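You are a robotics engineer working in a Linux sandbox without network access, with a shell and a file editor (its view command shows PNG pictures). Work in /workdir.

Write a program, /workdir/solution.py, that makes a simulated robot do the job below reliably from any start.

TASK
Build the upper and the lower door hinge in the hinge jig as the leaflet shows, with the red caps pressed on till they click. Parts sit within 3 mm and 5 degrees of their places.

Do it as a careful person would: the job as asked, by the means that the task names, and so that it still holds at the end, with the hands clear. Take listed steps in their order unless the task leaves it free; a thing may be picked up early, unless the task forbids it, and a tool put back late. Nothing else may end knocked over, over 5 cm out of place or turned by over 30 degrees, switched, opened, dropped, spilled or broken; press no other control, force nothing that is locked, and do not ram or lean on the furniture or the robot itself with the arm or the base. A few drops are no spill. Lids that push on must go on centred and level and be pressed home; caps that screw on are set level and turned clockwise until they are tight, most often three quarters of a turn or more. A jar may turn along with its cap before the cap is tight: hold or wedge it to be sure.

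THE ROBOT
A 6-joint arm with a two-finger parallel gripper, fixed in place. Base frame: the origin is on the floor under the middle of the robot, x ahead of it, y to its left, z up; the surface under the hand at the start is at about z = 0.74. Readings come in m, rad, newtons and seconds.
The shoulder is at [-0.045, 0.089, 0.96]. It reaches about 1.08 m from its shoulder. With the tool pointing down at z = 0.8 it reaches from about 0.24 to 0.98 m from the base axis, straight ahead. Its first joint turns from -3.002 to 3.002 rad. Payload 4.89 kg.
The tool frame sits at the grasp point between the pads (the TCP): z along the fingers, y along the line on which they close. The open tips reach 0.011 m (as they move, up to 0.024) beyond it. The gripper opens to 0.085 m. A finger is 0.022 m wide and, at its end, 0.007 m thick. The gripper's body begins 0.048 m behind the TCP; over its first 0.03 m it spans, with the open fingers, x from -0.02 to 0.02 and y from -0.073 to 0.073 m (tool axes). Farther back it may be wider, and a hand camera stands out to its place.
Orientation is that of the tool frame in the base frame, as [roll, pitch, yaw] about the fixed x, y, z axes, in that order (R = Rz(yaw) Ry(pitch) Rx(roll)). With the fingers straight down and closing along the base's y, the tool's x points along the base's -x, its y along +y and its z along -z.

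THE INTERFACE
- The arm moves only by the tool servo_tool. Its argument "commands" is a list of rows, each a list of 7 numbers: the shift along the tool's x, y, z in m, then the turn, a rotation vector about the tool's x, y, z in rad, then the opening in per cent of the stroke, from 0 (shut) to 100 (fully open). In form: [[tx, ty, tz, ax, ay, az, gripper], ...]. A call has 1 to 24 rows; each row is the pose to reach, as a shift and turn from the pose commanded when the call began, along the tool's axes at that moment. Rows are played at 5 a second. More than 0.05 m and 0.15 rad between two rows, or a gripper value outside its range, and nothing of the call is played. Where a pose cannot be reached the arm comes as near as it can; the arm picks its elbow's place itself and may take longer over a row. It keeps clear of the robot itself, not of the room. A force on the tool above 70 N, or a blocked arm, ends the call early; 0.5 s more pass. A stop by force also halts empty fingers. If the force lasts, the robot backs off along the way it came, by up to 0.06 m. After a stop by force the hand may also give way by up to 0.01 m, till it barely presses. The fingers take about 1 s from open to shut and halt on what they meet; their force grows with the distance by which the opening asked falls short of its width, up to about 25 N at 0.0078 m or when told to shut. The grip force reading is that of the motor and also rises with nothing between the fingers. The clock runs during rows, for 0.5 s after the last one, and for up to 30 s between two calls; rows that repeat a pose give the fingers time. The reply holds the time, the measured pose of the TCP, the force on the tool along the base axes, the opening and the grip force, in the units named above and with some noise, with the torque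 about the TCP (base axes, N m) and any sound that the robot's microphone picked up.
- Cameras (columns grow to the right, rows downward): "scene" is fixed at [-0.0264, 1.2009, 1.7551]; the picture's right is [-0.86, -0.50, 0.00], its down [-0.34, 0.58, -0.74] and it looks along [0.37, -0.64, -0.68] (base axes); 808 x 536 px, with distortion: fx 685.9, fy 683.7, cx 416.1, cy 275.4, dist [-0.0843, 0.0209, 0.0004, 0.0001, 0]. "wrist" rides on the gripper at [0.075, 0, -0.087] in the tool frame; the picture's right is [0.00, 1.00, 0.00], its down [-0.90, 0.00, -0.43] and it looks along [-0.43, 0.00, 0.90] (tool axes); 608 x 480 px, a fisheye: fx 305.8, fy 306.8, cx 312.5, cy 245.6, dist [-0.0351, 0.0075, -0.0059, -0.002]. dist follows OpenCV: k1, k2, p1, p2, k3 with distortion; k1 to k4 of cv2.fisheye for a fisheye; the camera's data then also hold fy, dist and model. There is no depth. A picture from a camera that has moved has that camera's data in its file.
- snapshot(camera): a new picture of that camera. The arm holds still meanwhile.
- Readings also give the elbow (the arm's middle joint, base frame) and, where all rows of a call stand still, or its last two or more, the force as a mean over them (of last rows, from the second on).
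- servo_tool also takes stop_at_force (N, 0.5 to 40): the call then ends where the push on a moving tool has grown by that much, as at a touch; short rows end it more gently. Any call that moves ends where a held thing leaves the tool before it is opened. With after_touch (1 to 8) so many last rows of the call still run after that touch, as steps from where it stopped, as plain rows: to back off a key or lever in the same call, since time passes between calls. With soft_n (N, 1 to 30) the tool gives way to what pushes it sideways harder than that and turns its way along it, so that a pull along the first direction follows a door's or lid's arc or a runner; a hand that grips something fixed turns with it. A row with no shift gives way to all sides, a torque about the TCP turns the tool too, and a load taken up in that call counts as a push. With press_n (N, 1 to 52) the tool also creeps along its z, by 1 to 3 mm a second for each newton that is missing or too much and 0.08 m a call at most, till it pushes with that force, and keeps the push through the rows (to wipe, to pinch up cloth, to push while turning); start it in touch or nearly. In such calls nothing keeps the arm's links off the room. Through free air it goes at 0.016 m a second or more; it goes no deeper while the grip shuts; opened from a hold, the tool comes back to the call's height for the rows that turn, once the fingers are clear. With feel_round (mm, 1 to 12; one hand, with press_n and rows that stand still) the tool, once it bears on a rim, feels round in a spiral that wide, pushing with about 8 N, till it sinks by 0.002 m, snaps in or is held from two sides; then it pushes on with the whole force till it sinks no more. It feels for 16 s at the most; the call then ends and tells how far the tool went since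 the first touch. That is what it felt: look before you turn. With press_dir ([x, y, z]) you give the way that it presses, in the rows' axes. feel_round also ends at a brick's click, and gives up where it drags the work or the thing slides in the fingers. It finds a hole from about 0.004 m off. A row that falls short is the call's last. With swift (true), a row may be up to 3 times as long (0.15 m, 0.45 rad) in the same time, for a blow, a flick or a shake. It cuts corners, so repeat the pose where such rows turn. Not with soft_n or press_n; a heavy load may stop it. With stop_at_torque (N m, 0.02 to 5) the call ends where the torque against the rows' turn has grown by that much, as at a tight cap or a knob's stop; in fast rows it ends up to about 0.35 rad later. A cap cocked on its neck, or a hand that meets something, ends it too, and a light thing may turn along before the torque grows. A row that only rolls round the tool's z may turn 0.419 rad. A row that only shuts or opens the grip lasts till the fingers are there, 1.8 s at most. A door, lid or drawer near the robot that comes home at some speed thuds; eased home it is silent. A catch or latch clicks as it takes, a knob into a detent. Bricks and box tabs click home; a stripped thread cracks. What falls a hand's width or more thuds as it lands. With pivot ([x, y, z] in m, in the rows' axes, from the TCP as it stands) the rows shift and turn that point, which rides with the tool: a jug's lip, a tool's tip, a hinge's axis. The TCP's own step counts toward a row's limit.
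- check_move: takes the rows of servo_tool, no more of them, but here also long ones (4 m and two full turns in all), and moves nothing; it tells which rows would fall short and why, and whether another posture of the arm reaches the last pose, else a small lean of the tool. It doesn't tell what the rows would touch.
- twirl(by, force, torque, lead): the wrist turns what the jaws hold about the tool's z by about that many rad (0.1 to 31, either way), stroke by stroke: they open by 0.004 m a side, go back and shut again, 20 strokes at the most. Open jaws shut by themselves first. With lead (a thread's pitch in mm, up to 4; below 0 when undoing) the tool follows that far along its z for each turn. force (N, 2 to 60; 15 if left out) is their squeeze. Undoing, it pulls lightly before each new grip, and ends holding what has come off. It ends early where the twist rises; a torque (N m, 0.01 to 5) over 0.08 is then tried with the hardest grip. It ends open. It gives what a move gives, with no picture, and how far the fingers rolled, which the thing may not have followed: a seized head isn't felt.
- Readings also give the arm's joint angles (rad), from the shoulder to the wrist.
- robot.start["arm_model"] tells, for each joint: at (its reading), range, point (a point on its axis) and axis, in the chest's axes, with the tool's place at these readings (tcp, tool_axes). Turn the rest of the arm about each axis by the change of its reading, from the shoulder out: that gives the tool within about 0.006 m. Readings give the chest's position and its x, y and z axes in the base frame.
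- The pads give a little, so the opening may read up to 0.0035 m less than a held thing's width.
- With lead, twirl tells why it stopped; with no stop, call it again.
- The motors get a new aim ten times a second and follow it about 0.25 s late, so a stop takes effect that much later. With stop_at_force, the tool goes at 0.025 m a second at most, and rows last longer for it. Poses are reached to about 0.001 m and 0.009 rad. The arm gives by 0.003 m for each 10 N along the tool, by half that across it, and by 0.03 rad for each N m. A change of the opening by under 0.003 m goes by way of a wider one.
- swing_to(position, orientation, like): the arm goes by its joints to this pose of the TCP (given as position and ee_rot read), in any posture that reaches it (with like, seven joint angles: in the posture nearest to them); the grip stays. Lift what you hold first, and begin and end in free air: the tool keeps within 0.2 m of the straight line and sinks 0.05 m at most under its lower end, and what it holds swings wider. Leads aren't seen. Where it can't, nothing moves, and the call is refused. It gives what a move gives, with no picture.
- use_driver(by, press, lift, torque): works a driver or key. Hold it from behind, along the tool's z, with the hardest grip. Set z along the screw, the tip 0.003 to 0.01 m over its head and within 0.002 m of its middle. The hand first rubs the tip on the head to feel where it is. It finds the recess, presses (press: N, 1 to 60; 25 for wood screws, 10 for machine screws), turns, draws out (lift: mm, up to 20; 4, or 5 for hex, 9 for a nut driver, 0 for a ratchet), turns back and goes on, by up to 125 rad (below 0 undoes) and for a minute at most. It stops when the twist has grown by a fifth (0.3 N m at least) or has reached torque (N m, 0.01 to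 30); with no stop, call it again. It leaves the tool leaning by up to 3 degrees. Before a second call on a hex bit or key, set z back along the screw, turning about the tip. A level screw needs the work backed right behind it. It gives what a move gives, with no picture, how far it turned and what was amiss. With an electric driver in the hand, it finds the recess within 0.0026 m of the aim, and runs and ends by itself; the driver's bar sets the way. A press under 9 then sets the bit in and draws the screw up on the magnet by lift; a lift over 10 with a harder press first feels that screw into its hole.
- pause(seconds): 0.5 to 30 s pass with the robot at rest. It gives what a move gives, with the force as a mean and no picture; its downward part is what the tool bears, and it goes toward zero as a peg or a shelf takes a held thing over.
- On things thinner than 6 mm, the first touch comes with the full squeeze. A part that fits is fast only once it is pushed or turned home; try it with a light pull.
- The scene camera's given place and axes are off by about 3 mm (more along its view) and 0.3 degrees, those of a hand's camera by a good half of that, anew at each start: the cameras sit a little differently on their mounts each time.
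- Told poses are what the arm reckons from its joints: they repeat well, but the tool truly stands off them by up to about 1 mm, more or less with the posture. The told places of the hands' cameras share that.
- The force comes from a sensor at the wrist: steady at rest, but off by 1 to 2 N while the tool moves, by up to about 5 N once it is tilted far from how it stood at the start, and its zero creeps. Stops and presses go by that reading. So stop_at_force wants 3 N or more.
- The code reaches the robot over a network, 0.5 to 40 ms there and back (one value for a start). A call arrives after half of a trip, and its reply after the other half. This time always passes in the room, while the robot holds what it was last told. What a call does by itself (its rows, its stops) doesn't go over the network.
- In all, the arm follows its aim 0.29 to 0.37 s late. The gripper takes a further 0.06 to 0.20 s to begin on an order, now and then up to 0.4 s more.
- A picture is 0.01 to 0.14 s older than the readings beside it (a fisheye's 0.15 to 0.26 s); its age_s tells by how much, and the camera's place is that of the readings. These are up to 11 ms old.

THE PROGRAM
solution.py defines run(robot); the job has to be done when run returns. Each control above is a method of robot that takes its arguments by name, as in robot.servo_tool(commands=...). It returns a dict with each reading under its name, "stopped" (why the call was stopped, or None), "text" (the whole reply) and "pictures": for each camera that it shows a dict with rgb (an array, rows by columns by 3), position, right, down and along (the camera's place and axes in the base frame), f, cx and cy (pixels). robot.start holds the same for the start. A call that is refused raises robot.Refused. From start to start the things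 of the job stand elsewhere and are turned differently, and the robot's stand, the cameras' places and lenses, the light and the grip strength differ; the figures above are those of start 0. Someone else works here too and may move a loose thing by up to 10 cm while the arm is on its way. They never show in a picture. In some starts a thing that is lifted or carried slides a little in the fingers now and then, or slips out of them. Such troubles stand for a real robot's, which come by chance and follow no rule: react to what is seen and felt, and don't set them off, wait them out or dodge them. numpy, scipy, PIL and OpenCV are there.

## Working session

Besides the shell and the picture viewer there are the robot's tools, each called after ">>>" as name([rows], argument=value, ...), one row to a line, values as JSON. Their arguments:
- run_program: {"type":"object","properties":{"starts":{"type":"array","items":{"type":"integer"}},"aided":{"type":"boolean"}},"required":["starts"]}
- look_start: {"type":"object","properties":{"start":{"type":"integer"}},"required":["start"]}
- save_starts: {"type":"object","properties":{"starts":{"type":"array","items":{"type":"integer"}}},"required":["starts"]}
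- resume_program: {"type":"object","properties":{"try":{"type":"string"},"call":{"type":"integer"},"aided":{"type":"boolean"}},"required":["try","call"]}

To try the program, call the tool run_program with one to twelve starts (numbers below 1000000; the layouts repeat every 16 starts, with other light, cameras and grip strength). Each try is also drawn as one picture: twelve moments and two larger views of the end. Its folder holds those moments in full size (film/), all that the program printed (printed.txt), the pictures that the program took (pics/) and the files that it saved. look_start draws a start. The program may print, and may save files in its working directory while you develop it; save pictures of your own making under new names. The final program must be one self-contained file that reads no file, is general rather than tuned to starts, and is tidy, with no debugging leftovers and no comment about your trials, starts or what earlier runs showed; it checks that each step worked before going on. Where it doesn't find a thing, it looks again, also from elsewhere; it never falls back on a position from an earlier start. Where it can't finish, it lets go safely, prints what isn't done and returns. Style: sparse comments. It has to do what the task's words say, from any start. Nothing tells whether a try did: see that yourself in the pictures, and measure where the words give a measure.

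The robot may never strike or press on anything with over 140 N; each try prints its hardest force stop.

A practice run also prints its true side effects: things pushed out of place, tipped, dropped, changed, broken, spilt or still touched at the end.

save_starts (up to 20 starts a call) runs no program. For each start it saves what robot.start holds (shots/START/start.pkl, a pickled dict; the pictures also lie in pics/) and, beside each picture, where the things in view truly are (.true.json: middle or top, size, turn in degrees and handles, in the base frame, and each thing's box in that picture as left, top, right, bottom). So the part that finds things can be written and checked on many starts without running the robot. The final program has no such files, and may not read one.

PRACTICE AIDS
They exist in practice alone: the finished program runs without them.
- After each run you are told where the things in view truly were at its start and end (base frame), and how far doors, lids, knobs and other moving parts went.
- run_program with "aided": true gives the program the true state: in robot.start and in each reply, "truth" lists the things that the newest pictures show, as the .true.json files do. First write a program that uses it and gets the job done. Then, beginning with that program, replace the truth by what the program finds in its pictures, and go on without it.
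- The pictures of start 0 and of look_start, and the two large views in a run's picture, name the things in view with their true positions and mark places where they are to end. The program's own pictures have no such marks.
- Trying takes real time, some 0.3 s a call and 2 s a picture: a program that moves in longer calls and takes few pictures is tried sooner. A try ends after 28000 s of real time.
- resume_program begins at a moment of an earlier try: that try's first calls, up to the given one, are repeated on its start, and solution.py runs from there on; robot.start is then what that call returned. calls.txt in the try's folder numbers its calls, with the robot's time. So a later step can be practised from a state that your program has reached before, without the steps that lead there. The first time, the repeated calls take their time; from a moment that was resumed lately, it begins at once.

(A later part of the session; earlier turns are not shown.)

```bash
cd /workdir/dev; cat src/f_parts.py src/g_plan.py
```

```text
# ---------------------------------------------------------------- the loose parts

UPRIGHT, INVERTED = 0, 1
ROUND = ('pin', 'bush', 'washer', 'cap')
WORK_AREA = ((-475, 650), (-338, 460))
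ROOM = Shape(Box(-2000, 655, 465, 600, -14, 1500), Box(655, 800, -900, 600, -14, 1500),
             Box(-690, -478, -68, 158, -14, 40), Box(-2000, -550, -68, 158, -14, 105), Box(-2000, -690, -340, 465, -14, 280),
             step=400)


def resting(kind, down):
    """The part's pose on a table when this direction of its own points down; its middle is over the origin."""
    down, shape = np.array(down) / norm(np.array(down)), SHAPES[kind]
    axis = np.cross(down, -Z) if abs(down[2]) < 1 else Y
    R = turn(axis / norm(axis) * np.arccos(-down[2]))
    return Pose(-(R @ shape.middle) * (1, 1, 0) - Z * (shape.hull @ R[2]).min(), R)


def ways_to_rest(kind):
    if kind in ROUND:
        return {'pin': [-Z, (1, 0, 0.091)], 'bush': [-Z, Z, (1, 0, 0.417)], 'washer': [-Z], 'cap': [-Z, Z, X]}[kind]
    eye, _, plate = SHAPES[kind].solids
    side, top = (plate.hi[0] - eye.radius) / (plate.lo[1] + 3 * MM), (plate.hi[2] - eye.z1) / (plate.lo[1] + eye.radius)
    return [-Z, (0, -top, 1), Y, (1, -side, 0), (-1, -side, 0)]


RESTS = {kind: [resting(kind, down) for down in ways_to_rest(kind)] for kind in SHAPES}


class Part:
    def __init__(self, kind, rest, pose, quality=1.0, distance=0.0):
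        self.kind, self.rest, self.pose, self.quality, self.distance = kind, rest, pose, quality, distance
        self.shape = SHAPES[kind]

    @property
    def middle(self):
        return self.pose(self.shape.middle)

    @property
    def spins(self):
        """Whether it looks the same at any turn about the vertical."""
        return self.kind in ROUND and abs(RESTS[self.kind][self.rest].R[2, 2]) > 0.99


class World:
    """What is known of the bench: the fixtures, the loose parts and the parts in the jig."""

    def __init__(self, jig):
        self.jig, self.board, self.leaflet = jig, None, None
        self.loose, self.built = [], []

    @property
    def bench(self):
        return self.jig.p[2] - JIG_THICKNESS

    def floor(self, point):
        if self.board is not None and BOARD.distance(self.board.inv()(point) * (1, 1, 0) + Z * MM) < 0:
            return self.bench + BOARD_TOP
        return self.jig.p[2] if JIG.solids[0].distance(self.jig.inv()(point) * (1, 1, 0) - Z * MM) < 0 else self.bench

    def heights(self, kind, point):
        """The heights at which a part may rest about here."""
        levels = {self.floor(point + d) for d in Tube.spokes(4) * 0.012}
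        if kind == 'washer' and self.board is not None and PEGS.distance(self.board.inv()(point) * (1, 1, 0) + Z * 0.015) < 0.03:
            levels.add(self.bench + WASHER_SEAT)
        return levels

    def tall_things(self):
        things = [(JIG, self.jig), (ROOM, self.jig)] + [(part.shape, part.pose) for part in self.built]
        return things + ([] if self.leaflet is None else [(LEAFLET_SHEET, self.leaflet @ LEAFLET_SLOPE)])

    def free_area(self, view):
        """The pixels that show the work area, away from the hand and the fixtures."""
        (x0, x1), (y0, y1) = WORK_AREA
        t = np.linspace(0, 1, 60)[:, None]
        corners = np.array([(x0, y0, -14), (x1, y0, -14), (x1, y1, -14), (x0, y1, -14), (x0, y0, -14)]) * MM
        border = self.jig(np.vstack([a + t * (b - a) for a, b in zip(corners, corners[1:])]))
        area = cv2.fillPoly(np.zeros(view.open.shape, np.uint8), [np.int32(view.project(border).round())], 1) > 0
        fixtures = [(JIG, self.jig)] + [(part.shape, part.pose) for part in self.built]
        if self.leaflet is not None:
            fixtures += [(LEAFLET_SHEET, self.leaflet @ LEAFLET_SLOPE), (LEAFLET_FOOT, self.leaflet)]
        return area & view.open & ~grow(sum(view.silhouette(*fixture) for fixture in fixtures) > 0, 2)

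    def figure(self, view):
        """How unlike the bench or the board each pixel is."""
        figure = np.maximum(ramp(np.hypot(view.red, view.blue), 0.07, 0.15), ramp(abs(view.light + 0.1), 0.45, 0.75))
        if self.board is not None:
            board = view.silhouette(BOARD, self.board) > 0
            inner = ~grow(~board, 2) & view.open
            if inner.sum() > 100:
                maps = np.dstack([view.red / 0.13, view.blue / 0.16, (view.light - np.median(view.light[inner])) / 0.45])
                unlike = ramp(norm(maps - np.median(maps[inner], 0)), 0.7, 1.3)
                figure = np.where(inner, unlike, np.where(grow(board, 3), np.minimum(figure, unlike) * 0.6, figure))
        return np.float32(figure)


def finish_match(view, kind, pixels):
    """How well the colours of the pixels suit the kind of part, from 0 to 1."""
    red, blue, light = view.red[pixels], view.blue[pixels], view.light[pixels]
    if not len(red):
        return 0.0
    scarlet = red + blue > 0.55
    grey = (abs(red - 0.15) < 0.14) & (abs(blue - 0.14) < 0.12)
    if kind == 'cap':
        return ramp(scarlet.mean(), 0.15, 0.5)
    if kind == 'bush':
        return ramp(((blue < -0.3) & (red > 0.25) & ~scarlet).mean(), -0.05, 0.15) * ramp(scarlet.mean(), 0.3, 0.1)
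    if kind == 'washer':
        return ramp((grey & (light > 0.1)).mean(), 0.15, 0.4)
    if kind == 'pin':
        return ramp(grey.mean(), 0.03, 0.15) * ramp((light < -0.8).mean(), 0.6, 0.3) * ramp((blue < -0.4).mean(), 0.3, 0.15)
    pale = (light > -0.3).mean()
    plain = ramp(((red < 0.35) & (blue > -0.15)).mean(), 0.5, 0.8)
    return plain * (ramp(pale, 0.55, 0.25) if 'bracket' in kind else ramp(pale, 0.1, 0.3) * ramp(grey.mean(), 0.3, 0.6))


def settle_on_edges(views, world, part):
    """The part fitted to the edges; its quality then tells how well edges and colours bear it out."""
    tilt = 0.002 if part.rest == UPRIGHT or part.spins else 0.05
    spread = (0.004, 0.004, 0.4 * MM, tilt, tilt, 1e-4 if part.spins else 0.1)
    scale = max(view.focal[0] / norm(view.pose.p - part.middle) for view in views) * MM
    reaches = np.maximum(np.array([3, 2, 1.4, 1]) * scale, 2)
    pose, share = refine(views, part.shape, part.pose, spread, reaches, world.tall_things()[2:])
    colour = max(finish_match(v, part.kind, (v.silhouette(part.shape, pose) > 0) & v.open) for v in views)
    return Part(part.kind, part.rest, pose, share * (0.5 + 0.5 * colour), min(norm(v.pose.p - pose.p) for v in views))


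def evidence(part):
    return (part.quality - 0.4) * part.shape.radius ** 0.7


def guesses(view, world, patch, pixels, area, odd):
    """The likeliest pose of each kind of part, in each way of resting, for a blob of pixels."""
    centre, limit = np.mean(pixels[::-1], 1), max(np.ptp(pixels, axis=1)) / 2 + 6 / patch.zoom
    spot = view.on_plane(centre, world.bench + 0.015)[0]
    for kind, shape in SHAPES.items():
        if finish_match(view, kind, pixels) < 0.2 and kind != 'bush' or kind not in ROUND and area < 400 * MM ** 2:
            continue
        for (rest, lie), height in itertools.product(enumerate(RESTS[kind]), world.heights(kind, spot)):
            part = Part(kind, rest, lie)
            if odd == (rest == UPRIGHT or (kind, rest) == ('bush', INVERTED)):
                continue
            level = height + lie(shape.middle)[2]
            trials = []
            for yaw in [0] if part.spins else np.arange(0, 2 * np.pi, np.pi / (9 if kind in ('bush', 'cap') else 18)):
                x, y, _ = view.on_plane(centre, level)[0]
                score, shift = patch.slide(shape, flat(x, y, height, yaw) @ lie, limit)
                trials.append((score, yaw, centre + shift))
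            _, yaw, middle = max(trials, key=lambda trial: trial[0])
            for _ in range(2):
                x, y, _ = view.on_plane(middle, level)[0]
                score, shift = patch.slide(shape, flat(x, y, height, yaw) @ lie, 8 / patch.zoom)
                middle = middle + shift
            x, y, _ = view.on_plane(middle, level)[0]
            part.pose, part.quality = flat(x, y, height, yaw) @ lie, score
            if score > 0.15 and height in world.heights(kind, part.middle):
                yield part


def find_parts(view, world, near=None, within=np.inf):
    """The loose parts that a view shows, or those within a distance of a point."""
    known, figure = world.free_area(view), world.figure(view)
    left = cv2.morphologyEx(np.uint8((figure > 0.5) & known), cv2.MORPH_CLOSE, np.ones((3, 3)))
    found = []
    while True:
        count, labels, stats, centres = cv2.connectedComponentsWithStats(left)
        if count < 2:
            return found
        spots = view.on_plane(centres[1:], world.bench + 0.015)
        scales = view.focal[0] / norm(spots - view.pose.p)
        areas = stats[1:, 4] / scales ** 2
        wanted = (areas > 30 * MM ** 2) & (stats[1:, 4] > 14) & (scales > 0.36 / MM)
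        if near is not None:
            wanted &= norm((spots - near)[:, :2]) < within + np.sqrt(areas) / 2
        if not wanted.any():
            return found
        k = np.argmax(areas * wanted)
        pixels = np.nonzero(labels == k + 1)
        radius = min(max(stats[k + 1, 2:4]) / 2 + 0.06 * scales[k], 260)
        patch = Patch(view, centres[k + 1], radius, min(1, 800 / scales[k]), figure, np.float32(known))
        fitted = []
        for odd in (False, True):
            likely = sorted(guesses(view, world, patch, pixels, areas[k], odd), key=lambda part: -part.quality)
            fitted += [settle_on_edges([view], world, part) for part in likely[:4]]
            best = max(fitted, key=evidence, default=None)
            covered = grow(view.silhouette(best.shape, best.pose), 3) if best else None
            if areas[k] < 150 * MM ** 2 or best and best.quality > 0.62 and covered[pixels].mean() > 0.7:
                break
        if best and best.quality > 0.5 and covered[pixels].any():
            found.append(best)
            left[covered], known[covered & (view.silhouette(best.shape, best.pose) > 0)] = 0, False
        else:
            left[pixels] = 0


# ---------------------------------------------------------------- keeping clear

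CARRY_HEIGHT = 0.105
MOST_LEAN = np.radians(53)
CAMERA_PARTS = (Box(52, 102, -24, 24, -125, -70), Box(30, 95, -16, 16, -150, -110), Box(-68, -30, -22, 22, -160, -100))


@functools.lru_cache(None)
def hand_cloud(millimetres):
    """Balls (tool frame) that outline the hand at an opening: x, y, z and radius."""
    points = [bar_points(link, 4 if link[3] == 11 else 8 if link[3] < 20 else 13) for link in hand_links(millimetres * MM)]
    points += [edge[0] for box in CAMERA_PARTS for edge in box.edges(8 * MM)] + [box.hull for box in CAMERA_PARTS]
    points = np.vstack(points)
    wrist = [(0, 0, z, 0.045) for z in np.arange(-0.15, -0.29, -0.03)]
    return np.vstack([np.column_stack([points, np.zeros(len(points))]), wrist])


def body_cloud(tool, opening, load=None):
    """The balls of hand, arm and load (base frame); None where the arm does not reach."""
    joints = skeleton(tool)
    if joints is None:
        return None
    hand = hand_cloud(round(opening / MM))
    if load is not None:
        points = load.pose(load.shape.points[::5])
        hand = np.vstack([hand, np.column_stack([points, np.zeros(len(points))])])
    links = np.vstack([np.linspace(a, b, n) for a, b, n in zip(joints, joints[1:], (10, 4, 4))])
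    return np.vstack([np.column_stack([tool(hand[:, :3]), hand[:, 3]]), np.column_stack([links, np.full(len(links), 0.065)])])


def clearance(cloud, things, beyond=0.03):
    """The least distance between the balls and the things, or beyond if that is less."""
    for shape, pose in things:
        local = (cloud[:, :3] - pose.p) @ pose.R
        near = np.maximum(shape.low - local, local - shape.high).max(1) - cloud[:, 3] < beyond
        if near.any():
            beyond = min(beyond, (shape.distance(local[near]) - cloud[near, 3]).min())
    return beyond


def surroundings(world, without=None):
    """What the fingers may come close to, and what they should give room."""
    firm = [(JIG, world.jig)] + [(part.shape, part.pose) for part in world.built]
    if world.board is not None:
        firm += [(BOARD, world.board)]
    shy = [(ROOM, world.jig)] + [(part.shape, part.pose) for part in world.loose if part is not without]
    if world.board is not None:
        shy += [(PEGS, world.board)]
    if world.leaflet is not None:
        shy += [(LEAFLET_BULK, world.leaflet @ LEAFLET_SLOPE)]
    return firm, shy


def is_free(world, tool, opening, load=None, margin=0.01):
    cloud = body_cloud(tool, opening, load)
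    return (cloud is not None and (cloud[:, 2] - cloud[:, 3]).min() > world.bench + margin
            and clearance(cloud, sum(surroundings(world), []), margin) >= margin)


def route(world, start, end, opening, load=None):
    """Poses that lead up, over and down to the end by the lowest way that keeps clear; None if there is none."""
    def lifted(pose, extra):
        cloud = body_cloud(pose, opening, load)
        lowest = pose.p[2] - 0.08 if cloud is None else (cloud[:, 2] - cloud[:, 3]).min()
        return pose.raised(max(0, world.bench + CARRY_HEIGHT + extra - lowest))

    if norm(end.p - start.p) < 0.16:
        direct = spaced(start, end, 0.02, 0.1, True)
        if all(is_free(world, pose, opening, load, 0.006) for pose in direct[:-1]):
            return spaced(start, end, 0.04, 0.135, True)
    for extra, pull in ((0, 0), (0, 0.06), (0.04, 0), (0.04, 0.08), (0.04, 0.16), (0.1, 0.08), (0.1, 0.25), (0.2, 0.1)):
        corners = [lifted(start, extra), lifted(end, extra)]
        if pull:
            a, b = map(posture, corners)
            a[1] = b[1] = max(min(a[1], b[1]) - pull, 0.36)
            corners[1:1] = pose_at(a), pose_at(b)
        over = [pose for a, b in zip(corners, corners[1:]) for pose in spaced(a, b, 0.045, 0.135, True)]
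        if all(is_free(world, pose, opening, load, 0.012) for pose in over[:-1]) and skeleton(over[-1]) is not None:
            up = spaced(start, corners[0], 0.04, 0.135, False) + corners[:1] if corners[0].p[2] > start.p[2] + MM else []
            down = corners[-1:] + spaced(corners[-1], end, 0.04, 0.135, False) if corners[-1].p[2] > end.p[2] + MM else []
            return up + over + down
    return None


def viewpoint(world, target, offset, yaw):
    """A free tool pose, turned as nearly as may be to the yaw, that has the target at an offset in its frame."""
    outward = np.cross((target - BASE_AXIS) * (1, 1, 0), Z)
    options = itertools.product((0, 0.25, 0.5, 0.75), np.radians(np.arange(-180, 180, 20)), (0, 0.05, 0.1))
    for lean, swing, back in sorted(options, key=lambda option: 3 * option[0] + abs(option[1]) / 2 + 10 * option[2]):
        R = turn(outward / norm(outward) * lean) @ looking_down(yaw + swing)
        tool = Pose(target - R @ (np.array(offset) + Z * back), R)
        if is_free(world, tool, STROKE, margin=0.02):
            return tool
    return None


# ---------------------------------------------------------------- grasps

def holds(kind):
    """Where pads can bear: closing direction, width, the ends of the line they bear on, and a cost (mm, part frame)."""
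    if kind == 'pin':
        return [(Y, 10, Z * z, Z * (z + 22), (48 - z) / 60) for z in (48, 36, 24, 12)]
    if kind in ROUND:
        return {'bush': [(Y, 14, Z * 5.5, Z * 16, 0), (Y, 24, Z * 0, Z * 4, 0)], 'washer': [(Y, 26, Z * 0, Z * 4, 0)],
                'cap': [(Y, 22, Z * 2.5, Z * 13, 0)]}[kind]
    eye, arm, plate = SHAPES[kind].solids
    half, length, height, top = round(plate.hi[0] / MM), (plate.lo[1] + plate.hi[1]) / 2 / MM, round(plate.hi[2] / MM), eye.z1 / MM
    at, behind = Y * length, Y * (length + 4)
    return ([(X, 2 * half, behind + Z * 18, behind + Z * height, 0), (X, 2 * half, at + Z * 2, at + Z * 24, 0.3),
             (Y, 8, at + Z * (arm.hi[2] / MM + 4), at + Z * height, 0.7), (Z, height, at + (-11, 0, height / 2), at + (11, 0, height / 2), 0.5)]
            + [(Y, 8, at + (x, 0, 8), at + (x, 0, height - 8), 0.9) for x in (4 - half, half - 4)]
            + [(turn(Z * a) @ X, 28, Z * 4, Z * top, 0.6 + abs(a) / 2) for a in (0, -0.3, 0.3, -0.55, 0.55)])


class Grasp:
    """How the tool stands in the part's frame while it holds the part at a point."""

    def __init__(self, tool, width, point, cost):
        self.tool, self.width, self.point, self.cost = tool, width, point, cost


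def pad_place(shape, R, width, line, floors):
    """Where the TCP lets the pads cover most of a line without meeting the part's other faces or a floor."""
    tip = tip_reach(width)
    middle = line.mean(0)
    places = middle - lattice((0, -4, 4, -7, 7), [0], tip / MM - np.arange(-2, 13, 0.5)) @ R.T
    face = np.vstack([lattice(np.linspace(-11, 11, 7), [side * (width / MM / 2 + 0.7)], tip / MM - np.array([0, 3, 7, 12, 20, 30]))
                      for side in (-1, 1)])
    corners = lattice([-11, 11], np.array([-1, 1]) * (width / MM / 2 + 6.7), [tip / MM]) @ R.T
    for up, level in floors:
        places = places[places @ up + (corners @ up).min() > level + 0.9 * MM]
    places = places[shape.distance(places[:, None] + face @ R.T).min(1, initial=1) > 0.55 * MM]
    if not len(places):
        return None, 0
    inside = (line - places[:, None]) @ R
    covered = ((abs(inside[..., 0]) < 9 * MM) & (inside[..., 2] < tip)).mean(1) * norm(line[-1] - line[0])
    best = np.argmax(covered - 0.1 * abs((middle - places) @ R[:, 0]) + 0.01 * (places @ R[:, 2]))
    return places[best], covered[best]


@functools.lru_cache(None)
def grasps(kind, rest, next_rest, ledge, hollow=0):
    """The grasps, cheapest first, that take a part from one way of resting, over a hollow, to another, beside a ledge."""
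    shape, found = SHAPES[kind], []
    lies = RESTS[kind][rest], RESTS[kind][next_rest]
    floors = [(lie.R[2], height - lie.p[2]) for lie, height in zip(lies, (-hollow, ledge))]
    for (closing, width, a, b, cost), sign in itertools.product(holds(kind), (1, -1)):
        if max(abs(closing @ up) for up, _ in floors) > 0.4 or sign < 0 and Part(kind, rest, ORIGIN).spins:
            continue
        down = np.cross(closing, np.cross(closing, floors[0][0]))
        for lean in np.radians(np.arange(-52.5, 53, 7.5)):
            ahead = turn(closing * lean) @ down / norm(down)
            leans = np.arccos(np.clip([-ahead @ up for up, _ in floors], -1, 1))
            if leans.max() > MOST_LEAN:
                continue
            R = np.column_stack([np.cross(sign * closing, ahead), sign * closing, ahead])
            line = np.linspace(a, b, 21) * MM
            place, covered = pad_place(shape, R, width * MM, line, floors)
            if covered > 2.4 * MM:
                weak = 1 - min(covered, 0.01) / 0.01
                found.append(Grasp(Pose(place, R), width * MM, line.mean(0), cost + 0.7 * weak + leans.sum() * (0.3 + leans.max()) + 0.2 * bool(lean)))
    return sorted(found, key=lambda grasp: grasp.cost)


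def headroom(part, grasp, tool):
    """How far the tool has to rise from a grasp for its fingertips to be over the part."""
    tips = tool(lattice([-11, 11], [0], [tip_reach(grasp.width) / MM]))[:, 2].min()
    return max(part.pose(part.shape.hull)[:, 2].max() - tips, 0)


class Stance:
    """A tool pose for a grasp, with the opening of the fingers while they come or go."""

    def __init__(self, part, tool, opening, cost):
        self.part, self.tool, self.opening, self.cost = part, tool, opening, cost


def best_stance(world, parts, grasp, price, without=None, bound=np.inf):
    """Among some poses of a part, the one at which the grasp is cheapest and has most room."""
    firm, shy = surroundings(world, without)
    best = None
    for cost, part in sorted(((price(part.pose @ grasp.tool), part) for part in parts), key=lambda option: option[0]):
        tool = part.pose @ grasp.tool
        if cost >= bound:
            break
        if skeleton(tool) is None or skeleton(tool.raised(CARRY_HEIGHT + 0.02)) is None:
            continue
        for spare, tight in ((0.014, 0), (0.009, 0.15), (0.005, 0.5)):
            opening = grasp.width + spare
            clouds = [body_cloud(tool, grasp.width + MM), body_cloud(tool, opening)]
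            swept = np.vstack(clouds + [clouds[1] + (0, 0, h, 0) for h in (0.01, 0.022, 0.04, 0.07)])
            room = clearance(swept, shy, 0.012)
            total = cost + tight + ramp(room, 0.012, 0.002) ** 2
            if (room > 1.5 * MM and total < bound and (swept[:, 2] - swept[:, 3]).min() > world.bench + 0.5 * MM
                    and clearance(swept, firm + [(part.shape, part.pose)], 0.002) > 0.3 * MM):
                best, bound = Stance(part, tool, opening, total), total
            if room >= 0.012 and best is not None and best.part is part:
                break
    return best


def turns_of(part, always=False):
    """The part at each turn about the vertical that makes no difference to it."""
    angles = np.radians(np.arange(0, 360, 15)) if part.spins or always else [0]
    return [Part(part.kind, part.rest, part.pose.turned(Z * angle, part.middle)) for angle in angles]


class Plan:
    def __init__(self, grasp, pick, place, into_jig):
        self.grasp, self.pick, self.place, self.into_jig = grasp, pick, place, into_jig
        self.cost = grasp.cost + pick.cost + place.cost


def plan_move(world, part, targets, ledge, into_jig, bound):
    """The cheapest way to take a part to one of some target poses."""
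    front, best = looking_down(world.jig.yaw + np.pi / 2), None
    on_peg = part.pose(part.shape.hull)[:, 2].min() > world.floor(part.middle) + 0.005
    for grasp in grasps(part.kind, part.rest, targets[0].rest, ledge, 0.004 * on_peg):
        if grasp.cost >= bound:
            break
        if all(skeleton(turned.pose @ grasp.tool) is None for turned in turns_of(part)):
            continue
        place = best_stance(world, targets, grasp, lambda tool: 0.1 * norm(rotvec(tool.R @ front.T)), part, bound - grasp.cost)
        pick = place and best_stance(world, turns_of(part), grasp, lambda tool: 0.06 * abs(posture(tool) - posture(place.tool))[5],
                                     part, bound - grasp.cost - place.cost)
        if pick:
            best = Plan(grasp, pick, place, into_jig)
            bound = best.cost
    return best


def free_spot(world, part):
    """A place on the bench, in easy reach, with as much room round it as there is."""
    spots = world.jig(lattice(np.arange(-400, 450, 25), np.arange(-260, 100, 25), [0]))
    others = [world.jig(JIG.points[::20])] + [other.middle[None] for other in world.loose if other is not part]
    others += [] if world.board is None else [world.board(BOARD.points)]
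    room = norm(spots[:, None, :2] - np.vstack(others)[:, :2]).min(1)
    return spots[np.argmax(np.minimum(room, 0.14) - 0.3 * np.maximum(abs(norm((spots - BASE_AXIS)[:, :2]) - 0.56) - 0.08, 0)
                           - 0.02 * norm(spots - world.jig.p))]


def plan_transfer(world, part, goal, ledge):
    """The next move of a part: into the jig, or, where that is awkward, to a free spot to take it anew."""
    best = plan_move(world, part, turns_of(goal), ledge, True, np.inf)
    bound, (x, y, _) = best.cost if best else np.inf, free_spot(world, part)
    for rest, lie in enumerate(RESTS[part.kind]):
        onward = grasps(part.kind, rest, goal.rest, ledge)
        extra = 0.4 + (onward[0].cost if onward else np.inf)
        if extra + 0.3 < bound:
            targets = turns_of(Part(part.kind, rest, flat(x, y, world.bench, 0) @ lie), True)
            plan = plan_move(world, part, targets, 0, False, bound - extra)
            if plan:
                best, bound = plan, plan.cost + extra
    return best
```

```bash
cd /workdir/dev; cat src/h_job.py spy.py build.py
```

```text
# ---------------------------------------------------------------- the job

# The leaflet's steps: part, which way up, turn, height of its seat over the jig, and how far the fingers stay over that.
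STEPS = (('pin', UPRIGHT, 0, 0, 0), ('bracket', UPRIGHT, 0, 5.6, 0), ('bush', UPRIGHT, 0, 25.6, 0),
         ('leaf', UPRIGHT, -np.pi / 2, 29.6, 0), ('bush', INVERTED, 0, 43.6, 12), ('washer', UPRIGHT, 0, 59.6, -2),
         ('cap', UPRIGHT, 0, 64.5, 0))


def goals(jig):
    """Each part's name, its place in the jig and the ledge beside it, in the leaflet's order."""
    for name, rest, yaw, seat, ledge in STEPS:
        for (x, _), size, hinge in zip(STATIONS, ('short', 'long'), ('upper', 'lower')):
            kind = name if name in ROUND else f'{size} {name}'
            lie = RESTS[kind][rest]
            pose = jig @ flat(x * MM, 0, seat * MM, yaw) @ Pose(lie.p * Z, lie.R)
            yield f"{'top ' if rest else ''}{name} of the {hinge} hinge", Part(kind, rest, pose), ledge * MM


PIN_TIP, RING_HEIGHT = 74 * MM, 4 * MM
SURVEY = ((-0.33, -0.14), (-0.33, 0.15), (0.0, 0.17), (0.33, 0.15), (0.33, -0.14), (0.0, -0.17))


class Trouble(Exception):
    """A step went wrong; it may be tried again."""


def tool_yaw(tool):
    return np.arctan2(-tool.R[0, 1], tool.R[1, 1])


def seen_at(distance, angle):
    """The point of the tool frame at a distance from the camera and an angle from the fingers' direction."""
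    return MOUNT.p + distance * np.array([-np.sin(angle), 0, np.cos(angle)])


class Builder:
    def __init__(self, robot):
        self.robot, self.arm = robot, Arm(robot)
        self.mount, self.tint = MOUNT, None
        self.world = self.load = self.grasp = None
        self.surveys = 0

    # ------------------------------------------------------------ moving and looking

    def picture(self, camera='wrist'):
        picture = self.robot.snapshot(camera=camera)['pictures'][camera]
        return View(picture, self.arm.pose, self.arm.gap, self.mount, self.tint) if camera == 'wrist' else View(picture)

    def travel(self, target, opening=None):
        width = self.arm.gap if opening is None else opening
        path = route(self.world, self.arm.aim, target, width, self.load)
        if path is None:
            raise Trouble('there is no clear way for the arm')
        if not self.arm.follow(path, opening, rest=2):
            self.confirm_load()
            raise Trouble(f'the arm was {self.arm.stopped}')

    def rise(self):
        lowest = body_cloud(self.arm.aim, self.arm.gap, self.load)
        lowest = self.arm.aim.p[2] - 0.05 if lowest is None else (lowest[:, 2] - lowest[:, 3]).min()
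        height = self.world.bench + CARRY_HEIGHT - lowest
        if height > MM:
            first = self.arm.aim.raised(min(height, 0.012))
            self.arm.follow([first] + spaced(first, self.arm.aim.raised(height), 0.03, 0.1, False), rest=2)

    def look_at(self, target, distance, angle, yaw):
        tool = viewpoint(self.world, target, seen_at(distance, angle), yaw)
        if tool is None:
            return None
        self.travel(tool, STROKE)
        return self.picture()

    # ------------------------------------------------------------ finding things

    def locate_jig(self):
        """Finds the jig from afar; where the arm hides it, the arm draws back and looks from other sides."""
        start, arm = self.robot.start['pictures'], self.arm
        scene, wrist = View(start['scene']), View(start['wrist'], arm.pose, arm.gap)
        self.tint = wrist.tint
        for spin in (0, 1.5, -1.5, 2.8, None):
            jig, quality = max((find_jig([view]) for view in (scene, wrist)), key=lambda found: found[1])
            if quality > 0.38:
                return jig, scene
            if spin is not None:
                base = posture(arm.aim)[0]
                arm.follow(spaced(arm.aim, pose_at([base, 0.42, 1.2, -0.3, 0, spin]), 0.045, 0.135, True), STROKE, rest=2)
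                scene, wrist = self.picture('scene'), self.picture()
        raise Trouble('the jig is not to be seen')

    def get_bearings(self):
        """Measures the jig, and the wrist camera's seat with it, from four sides."""
        jig, scene = self.locate_jig()
        self.world = World(jig)
        self.find_fixtures([scene])
        for attempt in range(3):
            front, views = self.world.jig.yaw + np.pi / 2, []
            yaws = sorted(front + attempt + np.arange(4) * np.pi / 2, key=lambda yaw: wrap(yaw - posture(self.arm.aim)[0]))
            if tool_yaw(self.arm.aim) > posture(self.arm.aim)[0]:
                yaws.reverse()
            for yaw in yaws:
                views.append(self.look_at(self.world.jig((0.025, 0.01, 0.015)), 0.17, 0.3, yaw))
                if len(views) == 1 and views[0] is not None:
                    jig, quality = find_jig(views)
                    self.world.jig = jig if quality > 0.4 else self.world.jig
            jig, mount, quality = calibrate([view for view in views if view], self.world.jig)
            if quality > 0.6:
                self.world.jig, self.mount = jig, mount
                return
        raise Trouble('the jig could not be measured')

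    def find_fixtures(self, views):
        world = self.world
        board, quality = find_board(views, world.jig)
        if quality > 0.25:
            world.board = board
            if views[0].fisheye:
                world.board, _ = refine(views, BOARD, board, (0.005, 0.005, 1e-4, 1e-4, 1e-4, 0.03), (6, 4, 3, 2), world.tall_things())
        leaflet, quality = find_leaflet(views, world.jig)
        if quality > 0.25:
            world.leaflet = leaflet

    def survey(self):
        """Looks over the whole bench, each time from somewhat different places."""
        front, views = self.world.jig.yaw + np.pi / 2, []
        shift, spin, distance = (((0, 0), 0, 0.29), ((0.08, 0.05), 1.2, 0.25), ((-0.08, -0.05), -1.2, 0.25))[self.surveys % 3]
        self.surveys += 1
        for place in SURVEY:
            views.append(self.look_at(self.world.jig((*np.add(place, shift), -JIG_THICKNESS)), distance, 0.12, front + spin))
        views = [view for view in views if view]
        self.find_fixtures(views)
        for view in views:
            self.notice(view)

    def notice(self, view, near=None, within=np.inf):
        """Brings the list of loose parts up to date with a view."""
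        world = self.world
        found, known, figure = find_parts(view, world, near, within), world.free_area(view), world.figure(view)
        for old in list(world.loose):
            twins = [new for new in found
                     if norm((new.middle - old.middle)[:2]) < (0.02 if old.kind in ROUND or new.kind in ROUND else 0.035)]
            outline = view.silhouette(old.shape, old.pose) > 0
            if twins and old.distance < 0.8 * min(new.distance for new in twins) and old.quality > 0.6:
                found = [new for new in found if new not in twins]
            elif twins or (norm(old.middle - view.pose.p) < 0.45 and outline.any() and known[outline].mean() > 0.8
                           and figure[outline & known].mean() < 0.12):
                world.loose.remove(old)
        world.loose += found
        return found

    def candidates(self, goal, choosy):
        """The loose parts that would do for a goal, the most promising first."""
        parts = [part for part in self.world.loose
                 if part.kind == goal.kind and not (choosy and part.kind == 'bush' and part.rest == 1 - goal.rest)]
        return sorted(parts, key=lambda part: 0.3 * (part.rest != goal.rest) - min(part.quality, 0.7)
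                      + 0.1 * norm((part.middle - self.arm.pose.p)[:2]))

    def seek(self, goal, ledge, last_place):
        """A part for the goal, as seen just now from straight above, and that view."""
        world, surveys = self.world, self.surveys
        around = []
        for _ in range(24):
            parts = self.candidates(goal, self.surveys == surveys)
            if last_place is not None and not any(norm((part.middle - last_place)[:2]) < 0.15 for part in parts):
                around, last_place = [(last_place, tool_yaw(self.arm.aim) + spin) for spin in (2.2, 0)], None
            if around:
                place, yaw = around.pop()
                view = self.look_at(place, 0.27, 0.1, yaw)
                if view and any(part.kind == goal.kind for part in self.notice(view, place, 0.25)):
                    around = []
                continue
            if not parts:
                if self.surveys - surveys == 3:
                    break
                self.survey()
                continue
            part, last_place = parts[0], None
            plan = plan_transfer(world, part, goal, ledge)
            view = self.look_at(part.middle, 0.19, 0, tool_yaw(plan.pick.tool if plan else self.arm.aim))
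            world.loose.remove(part)
            if view is None:
                continue
            found = self.notice(view, part.middle, 0.16)
            for new in self.candidates(goal, self.surveys == surveys):
                if new in found and new.quality > 0.58 and norm((new.middle - part.middle)[:2]) < 0.03:
                    return new, view
            last_place = part.middle
        raise Trouble('it is nowhere to be seen')

    # ------------------------------------------------------------ handling

    def take(self, part, plan, view):
        """Hovers over the part, makes sure that it is still there, and grips it."""
        arm, world, grasp, pick = self.arm, self.world, plan.grasp, plan.pick
        height = max(headroom(part, grasp, pick.tool) + 0.016, 0.035)
        self.travel(pick.tool.raised(height), pick.opening)
        close = self.picture()
        now = settle_on_edges([close], world, pick.part)
        if now.quality < 0.5 or norm(now.middle - part.middle) > 0.003:
            world.loose.remove(part)
            self.notice(close, part.middle, 0.15)
            raise Trouble('it is no longer where it was')
        now = settle_on_edges([view, close], world, now)
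        tool = now.pose @ grasp.tool
        arm.move(tool.raised(height - 0.008))
        arm.move(tool, stop_at_force=6)
        if arm.pose.p[2] > tool.p[2] + 0.002:
            raise Trouble('the fingers met something')
        arm.settle(tool, Z * 0.02, 0.9 * MM)
        off = (arm.pose.inv() @ now.pose)(grasp.point) - grasp.tool.inv()(grasp.point)
        arm.grip(0)
        if not -0.0036 < arm.gap - grasp.width < 0.0016:
            arm.grip(pick.opening)
            raise Trouble('the fingers did not close on it as they should')
        world.loose.remove(part)
        self.load, self.grasp = Part(part.kind, plan.place.part.rest, grasp.tool.inv().moved(off * (1, 0, 1))), grasp
        self.rise()
        self.confirm_load()

    def confirm_load(self):
        if self.load is not None and self.arm.gap < self.grasp.width - 0.004:
            self.load = None
            raise Trouble('it slipped from the fingers')

    def measure_load(self):
        """Looks whether the part has slid or swung between the pads, and takes that into account."""
        view, load = self.picture(), self.load
        point, camera = load.pose(self.grasp.point), self.mount.inv()
        held = lambda x: load.pose.turned(Y * x[2], point).moved((x[0], 0, x[1]))
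        sight = Sight(view, load.shape, lambda x: camera @ held(x), [(pads(view.gap), view.tool)], view.beside_links)
        x = adjust([sight], (0.4 * MM, 0.3 * MM, 0.005), (3, 2))
        plain = best = sight.support(x)[0]
        for start in itertools.product((0, -0.004, 0.004), (0, -0.003, 0.003, 0.006), (0, -0.12, 0.12)):
            trial = adjust([sight], (0.004, 0.004, 0.1), (5, 3, 2), start)
            share = sight.support(trial)[0]
            if share > max(best, plain + 0.08):
                x, best = trial, share
        load.pose, load.quality = held(x), best
        return best > 0.45

    def lower(self, seat, entry):
        """Lowers the load by touch, slowly where it may catch; tells how far short of the seat it stopped."""
        arm = self.arm
        heights, height = [], arm.aim.p[2] - seat.p[2]
        while height > -0.004:
            height -= 0.002 if height > entry - 0.004 or height < 0.018 else 0.005
            heights.append(arm.aim.raised(seat.p[2] + height - arm.aim.p[2]))
        if heights:
            arm.follow(heights, stop_at_force=5)
        self.confirm_load()
        return arm.pose.p[2] - seat.p[2]

    def aim_load(self, target, entry):
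        """Brings the load over its target; returns the tool's pose at the seat."""
        self.travel((target.pose @ self.load.pose.inv()).raised(entry + 0.016))
        self.confirm_load()
        self.measure_load()
        seat = target.pose @ self.load.pose.inv()
        if skeleton(seat) is None:
            raise Trouble('it has swung too far in the fingers')
        self.arm.move(seat.raised(entry + 0.003))
        self.arm.settle(seat.raised(entry + 0.003), self.load.pose.p, 0.7 * MM)
        return seat

    def let_go(self, opening):
        self.arm.grip(opening)
        self.load = None
        self.rise()

    def set_down(self, place):
        self.lower(self.aim_load(place.part, 0.003), 0.003)
        self.let_go(place.opening)
        self.world.loose.append(Part(place.part.kind, place.part.rest, place.part.pose, 0.7, 0.3))

    def insert(self, place):
        """Puts the load on its seat in the jig; tells whether it was felt to get there."""
        arm, goal = self.arm, place.part
        bottom = goal.pose(goal.shape.hull)[:, 2].min() - self.world.jig.p[2]
        entry = RING_HEIGHT if goal.kind == 'pin' else PIN_TIP - bottom
        arm.clicked = False
        for _ in range(3):
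            seat = self.aim_load(goal, entry)
            short = self.lower(seat, entry)
            for _ in range(3):
                if short < 0.002 or arm.clicked:
                    break
                arm.follow([arm.aim], rest=2, press_n=9, feel_round=3, press_dir=list(map(float, -Z @ arm.aim.R)))
                self.confirm_load()
                before, short = short, self.lower(seat, entry)
                if short > before - 0.001:
                    break
            if short < max(entry - 0.005, 0.002) or arm.clicked:
                break
            arm.shift(Z * 0.015)
        else:
            raise Trouble('it does not go on')
        if goal.kind == 'cap':
            self.press(15)
        self.let_go(place.opening)
        return short < 0.002

    def press(self, force):
        """Pushes down, a little at a time, till the cap clicks or the force is reached."""
        arm, pushed = self.arm, 0
        while not arm.clicked and arm.force[2] < force and pushed < force / 1500:
            pushed += 0.003
            arm.shift(-Z * 0.003, rest=2)
        if arm.force[2] > 4:
            arm.shift(Z * min(pushed, arm.force[2] / 2500))

    def press_cap(self, goal):
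        """Presses on the cap's top with the shut fingertips."""
        top = Pose(goal.pose(Z * (goal.shape.high[2] + tip_reach(0))), looking_down(self.world.jig.yaw + np.pi / 2))
        self.travel(top.raised(0.025), 0)
        self.arm.move(top.raised(-0.003), step=0.003, stop_at_force=5)
        self.press(45)
        home = self.arm.pose.p[2] < top.p[2] + 0.0012
        self.rise()
        return self.arm.clicked or home

    def check_seat(self, goal):
        """How high over its seat the part is seen to be; None if it is not on the spot."""
        view, world = self.picture(), self.world
        fits = []
        for height in (0, 0.004, 0.008, 0.012):
            pose, share = refine([view], goal.shape, goal.pose.raised(height), (0.5 * MM, 0.5 * MM, 0.0015, 0.015, 0.015, 0.02),
                                 (4, 3, 2), world.tall_things())
            fits.append((share - 0.06 * (height > 0), pose))
        share, pose = max(fits, key=lambda fit: fit[0])
        colour = finish_match(view, goal.kind, (view.silhouette(goal.shape, pose) > 0) & view.open)
        return pose.p[2] - goal.pose.p[2] if share * (0.5 + 0.5 * colour) > 0.4 else None

    def fit(self, goal, ledge):
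        """One step of the leaflet, with further tries where something goes wrong."""
        world, last_place, trouble = self.world, None, None
        for _ in range(10):
            try:
                part, view = self.seek(goal, ledge, last_place)
                plan, last_place = plan_transfer(world, part, goal, ledge), part.middle
                if plan is None:
                    raise Trouble('the hand cannot get at it')
                self.take(part, plan, view)
                if not plan.into_jig:
                    self.set_down(plan.place)
                    last_place = None
                    continue
                last_place = goal.middle
                felt = self.insert(plan.place)
                height = self.check_seat(goal)
                if goal.kind == 'cap' and height is not None and not self.arm.clicked:
                    felt = self.press_cap(goal)
                if felt or height is not None and height < 0.0025:
                    world.built.append(goal)
                    return
                raise Trouble('it is not on its seat')
            except (Trouble, self.robot.Refused) as error:
                trouble = error
                last_place = self.arm.pose.p * (1, 1, 0) + Z * world.bench
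                self.free_hand()
        raise Trouble(trouble)

    def free_hand(self):
        """Takes the hand up, and sets down what it still holds."""
        self.rise()
        if self.load is not None:
            x, y, _ = free_spot(self.world, None)
            part = Part(self.load.kind, self.load.rest, flat(x, y, self.world.bench, 0) @ RESTS[self.load.kind][self.load.rest])
            place = best_stance(self.world, turns_of(part, True), self.grasp, lambda tool: norm(rotvec(tool.R @ self.arm.aim.R.T)))
            if place:
                self.set_down(place)


def run(robot):
    builder, steps = Builder(robot), None
    try:
        builder.get_bearings()
        builder.survey()
        steps = list(goals(builder.world.jig))
        while steps:
            builder.fit(*steps[0][1:])
            steps.pop(0)
        print('Both hinges are built.')
    except (Trouble, robot.Refused) as trouble:
        if steps is None:
            print(f'Nothing is built: {trouble}.')
        else:
            print(f'Stopped at the {steps[0][0]}: {trouble}. Not done: {", ".join(step[0] for step in steps)}.')
import pickle as _pk, time as _tm, traceback as _tb
_LOG=[]; _T=[0.0]; _N=[0]; _VIEWS=[]
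def _ps(P): return f'({P.p[0]*1e3:.1f},{P.p[1]*1e3:.1f},{P.p[2]*1e3:.1f}) y{np.degrees(P.yaw):.1f} t{np.degrees(np.arccos(np.clip(P.R[2,2],-1,1))):.1f}'
def _f(a):
    if isinstance(a,Part): return f'{a.kind}/{a.rest} {_ps(Pose(a.middle,a.pose.R))} q{a.quality:.2f}'
    if isinstance(a,Pose): return _ps(a)
    if isinstance(a,Plan): return f"plan c{a.cost:.2f} w{a.grasp.width*1e3:.0f} pick {_ps(a.pick.tool)} o{a.pick.opening*1e3:.0f} {'jig' if a.into_jig else 'SPOT'} {_ps(a.place.tool)}"
    if isinstance(a,(list,tuple)): return '['+', '.join(_f(x) for x in a if not isinstance(x,View))+']'
    if isinstance(a,(float,np.floating)): return f'{a:.4f}'
    return str(a)
def _say(*a): print(f'[{_N[0]:3d} {_T[0]:5.0f}s]',*a)
class _Spy:
    def __init__(s,r): s._r=r; s.start=r.start; s.Refused=r.Refused
    def __getattr__(s,n):
        def call(**k):
            try: r=getattr(s._r,n)(**k)
            except s.Refused as e: _say('REFUSED',n,e); raise
            _N[0]+=1; _T[0]=r.get('t',_T[0])
            _LOG.append((n,k,{**r,'pictures':{c:{a:b for a,b in p.items() if a!='rgb'} for c,p in r.get('pictures',{}).items()}}))
            if r.get('stopped') and 'as much as was asked' not in r['stopped']: _say('   STOP',r['stopped'][:110],r['position'],r['force'])
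            if r.get('heard'): _say('   HEARD',r['heard'])
            return r
        return call
def _wrap(cls,name,show):
    fn=getattr(cls,name) if cls else globals()[name]
    def w(*a,**k):
        t=_tm.process_time()
        try: r=fn(*a,**k)
        except Trouble as e:
            if not getattr(e,'said',0): _say('TROUBLE in',name,e); e.said=1
            raise
        m=show(a,r)
        if m is not None: _say(name,m,f'<{_tm.process_time()-t:.1f}s>' if _tm.process_time()-t>2 else '')
        return r
    setattr(cls,name,w) if cls else globals().__setitem__(name,w)
def _keep(a,r):
    b=a[0]; w=b.world
    _VIEWS.append(dict(call=_N[0],cam='wrist' if r.fisheye else 'scene',tool=(b.arm.pose.p,b.arm.pose.R),gap=b.arm.gap,mount=(b.mount.p,b.mount.R),tint=b.tint,by=_tb.extract_stack()[-3].name,
        load=b.load and (b.load.kind,b.load.pose.p,b.load.pose.R,b.grasp.point),
        world=w and dict(**{k:getattr(w,k) and (getattr(w,k).p,getattr(w,k).R) for k in('jig','board','leaflet')},**{k:[(p.kind,p.rest,p.pose.p,p.pose.R,p.quality,p.distance) for p in getattr(w,k)] for k in('loose','built')})))
_wrap(Builder,'picture',_keep)
for _n in ('find_jig','find_board','find_leaflet'): _wrap(None,_n,lambda a,r:_f(r))
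_wrap(None,'calibrate',lambda a,r:f'{_ps(r[0])} {((MOUNT.inv()@r[1]).p*1e3).round(1)} {(rotvec((MOUNT.inv()@r[1]).R)*1e3).round(1)} q{r[2]:.2f}')
_wrap(Builder,'survey',lambda a,r:'\n      '+'\n      '.join(_f(p)+f' d{p.distance:.2f}' for p in sorted(a[0].world.loose,key=lambda p:p.kind)))
_wrap(Builder,'seek',lambda a,r:_f(r[0]))
_wrap(Builder,'take',lambda a,r:f'{_f(a[2])} gap {a[0].arm.gap*1e3:.1f}')
_ml=Builder.measure_load
def _ml2(b):
    p=b.load.pose; r=_ml(b); pt=b.grasp.point
    _say('in hand',((b.load.pose(pt)-p(pt))*1e3).round(1),f'{np.degrees(rotvec(b.load.pose.R@p.R.T)[1]):.1f}deg q{b.load.quality:.2f}'); return r
Builder.measure_load=_ml2
_wrap(Builder,'lower',lambda a,r:f'short {r*1e3:.1f} off {((a[0].arm.pose.p-a[1].p)*1e3).round(1)[:2]} f{a[0].arm.force}')
_wrap(Builder,'check_seat',lambda a,r:f'{r if r is None else round(r*1e3,1)}')
for _n in ('travel','insert','confirm_load','aim_load','get_bearings'): _wrap(Builder,_n,lambda a,r:None)
_wrap(Builder,'press_cap',lambda a,r:r)
_wrap(Builder,'fit',lambda a,r:f'=== DONE {a[1].kind}')
_run=run
def run(robot):
    try: _run(_Spy(robot))
    except Exception: print(_tb.format_exc())
    finally:
        _say('cpu',round(_tm.process_time()))
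        _pk.dump((_LOG,_VIEWS,{**robot.start,'pictures':{c:{a:b for a,b in p.items() if a!='rgb'} for c,p in robot.start['pictures'].items()}}),open('log.pkl','wb'))
        print('\n'*3+' '*3000)
import glob,sys,os
here=os.path.dirname(os.path.abspath(__file__))
src=''.join(open(f).read() for f in sorted(glob.glob(here+'/src/*.py')))
open(here+'/sol.py','w').write(src)
if len(sys.argv)>1:
    for extra in sys.argv[1:]:
        if extra!='final': src+='\n\n'+open(here+'/'+extra).read()
    open(here+'/../solution.py','w').write(src)
```

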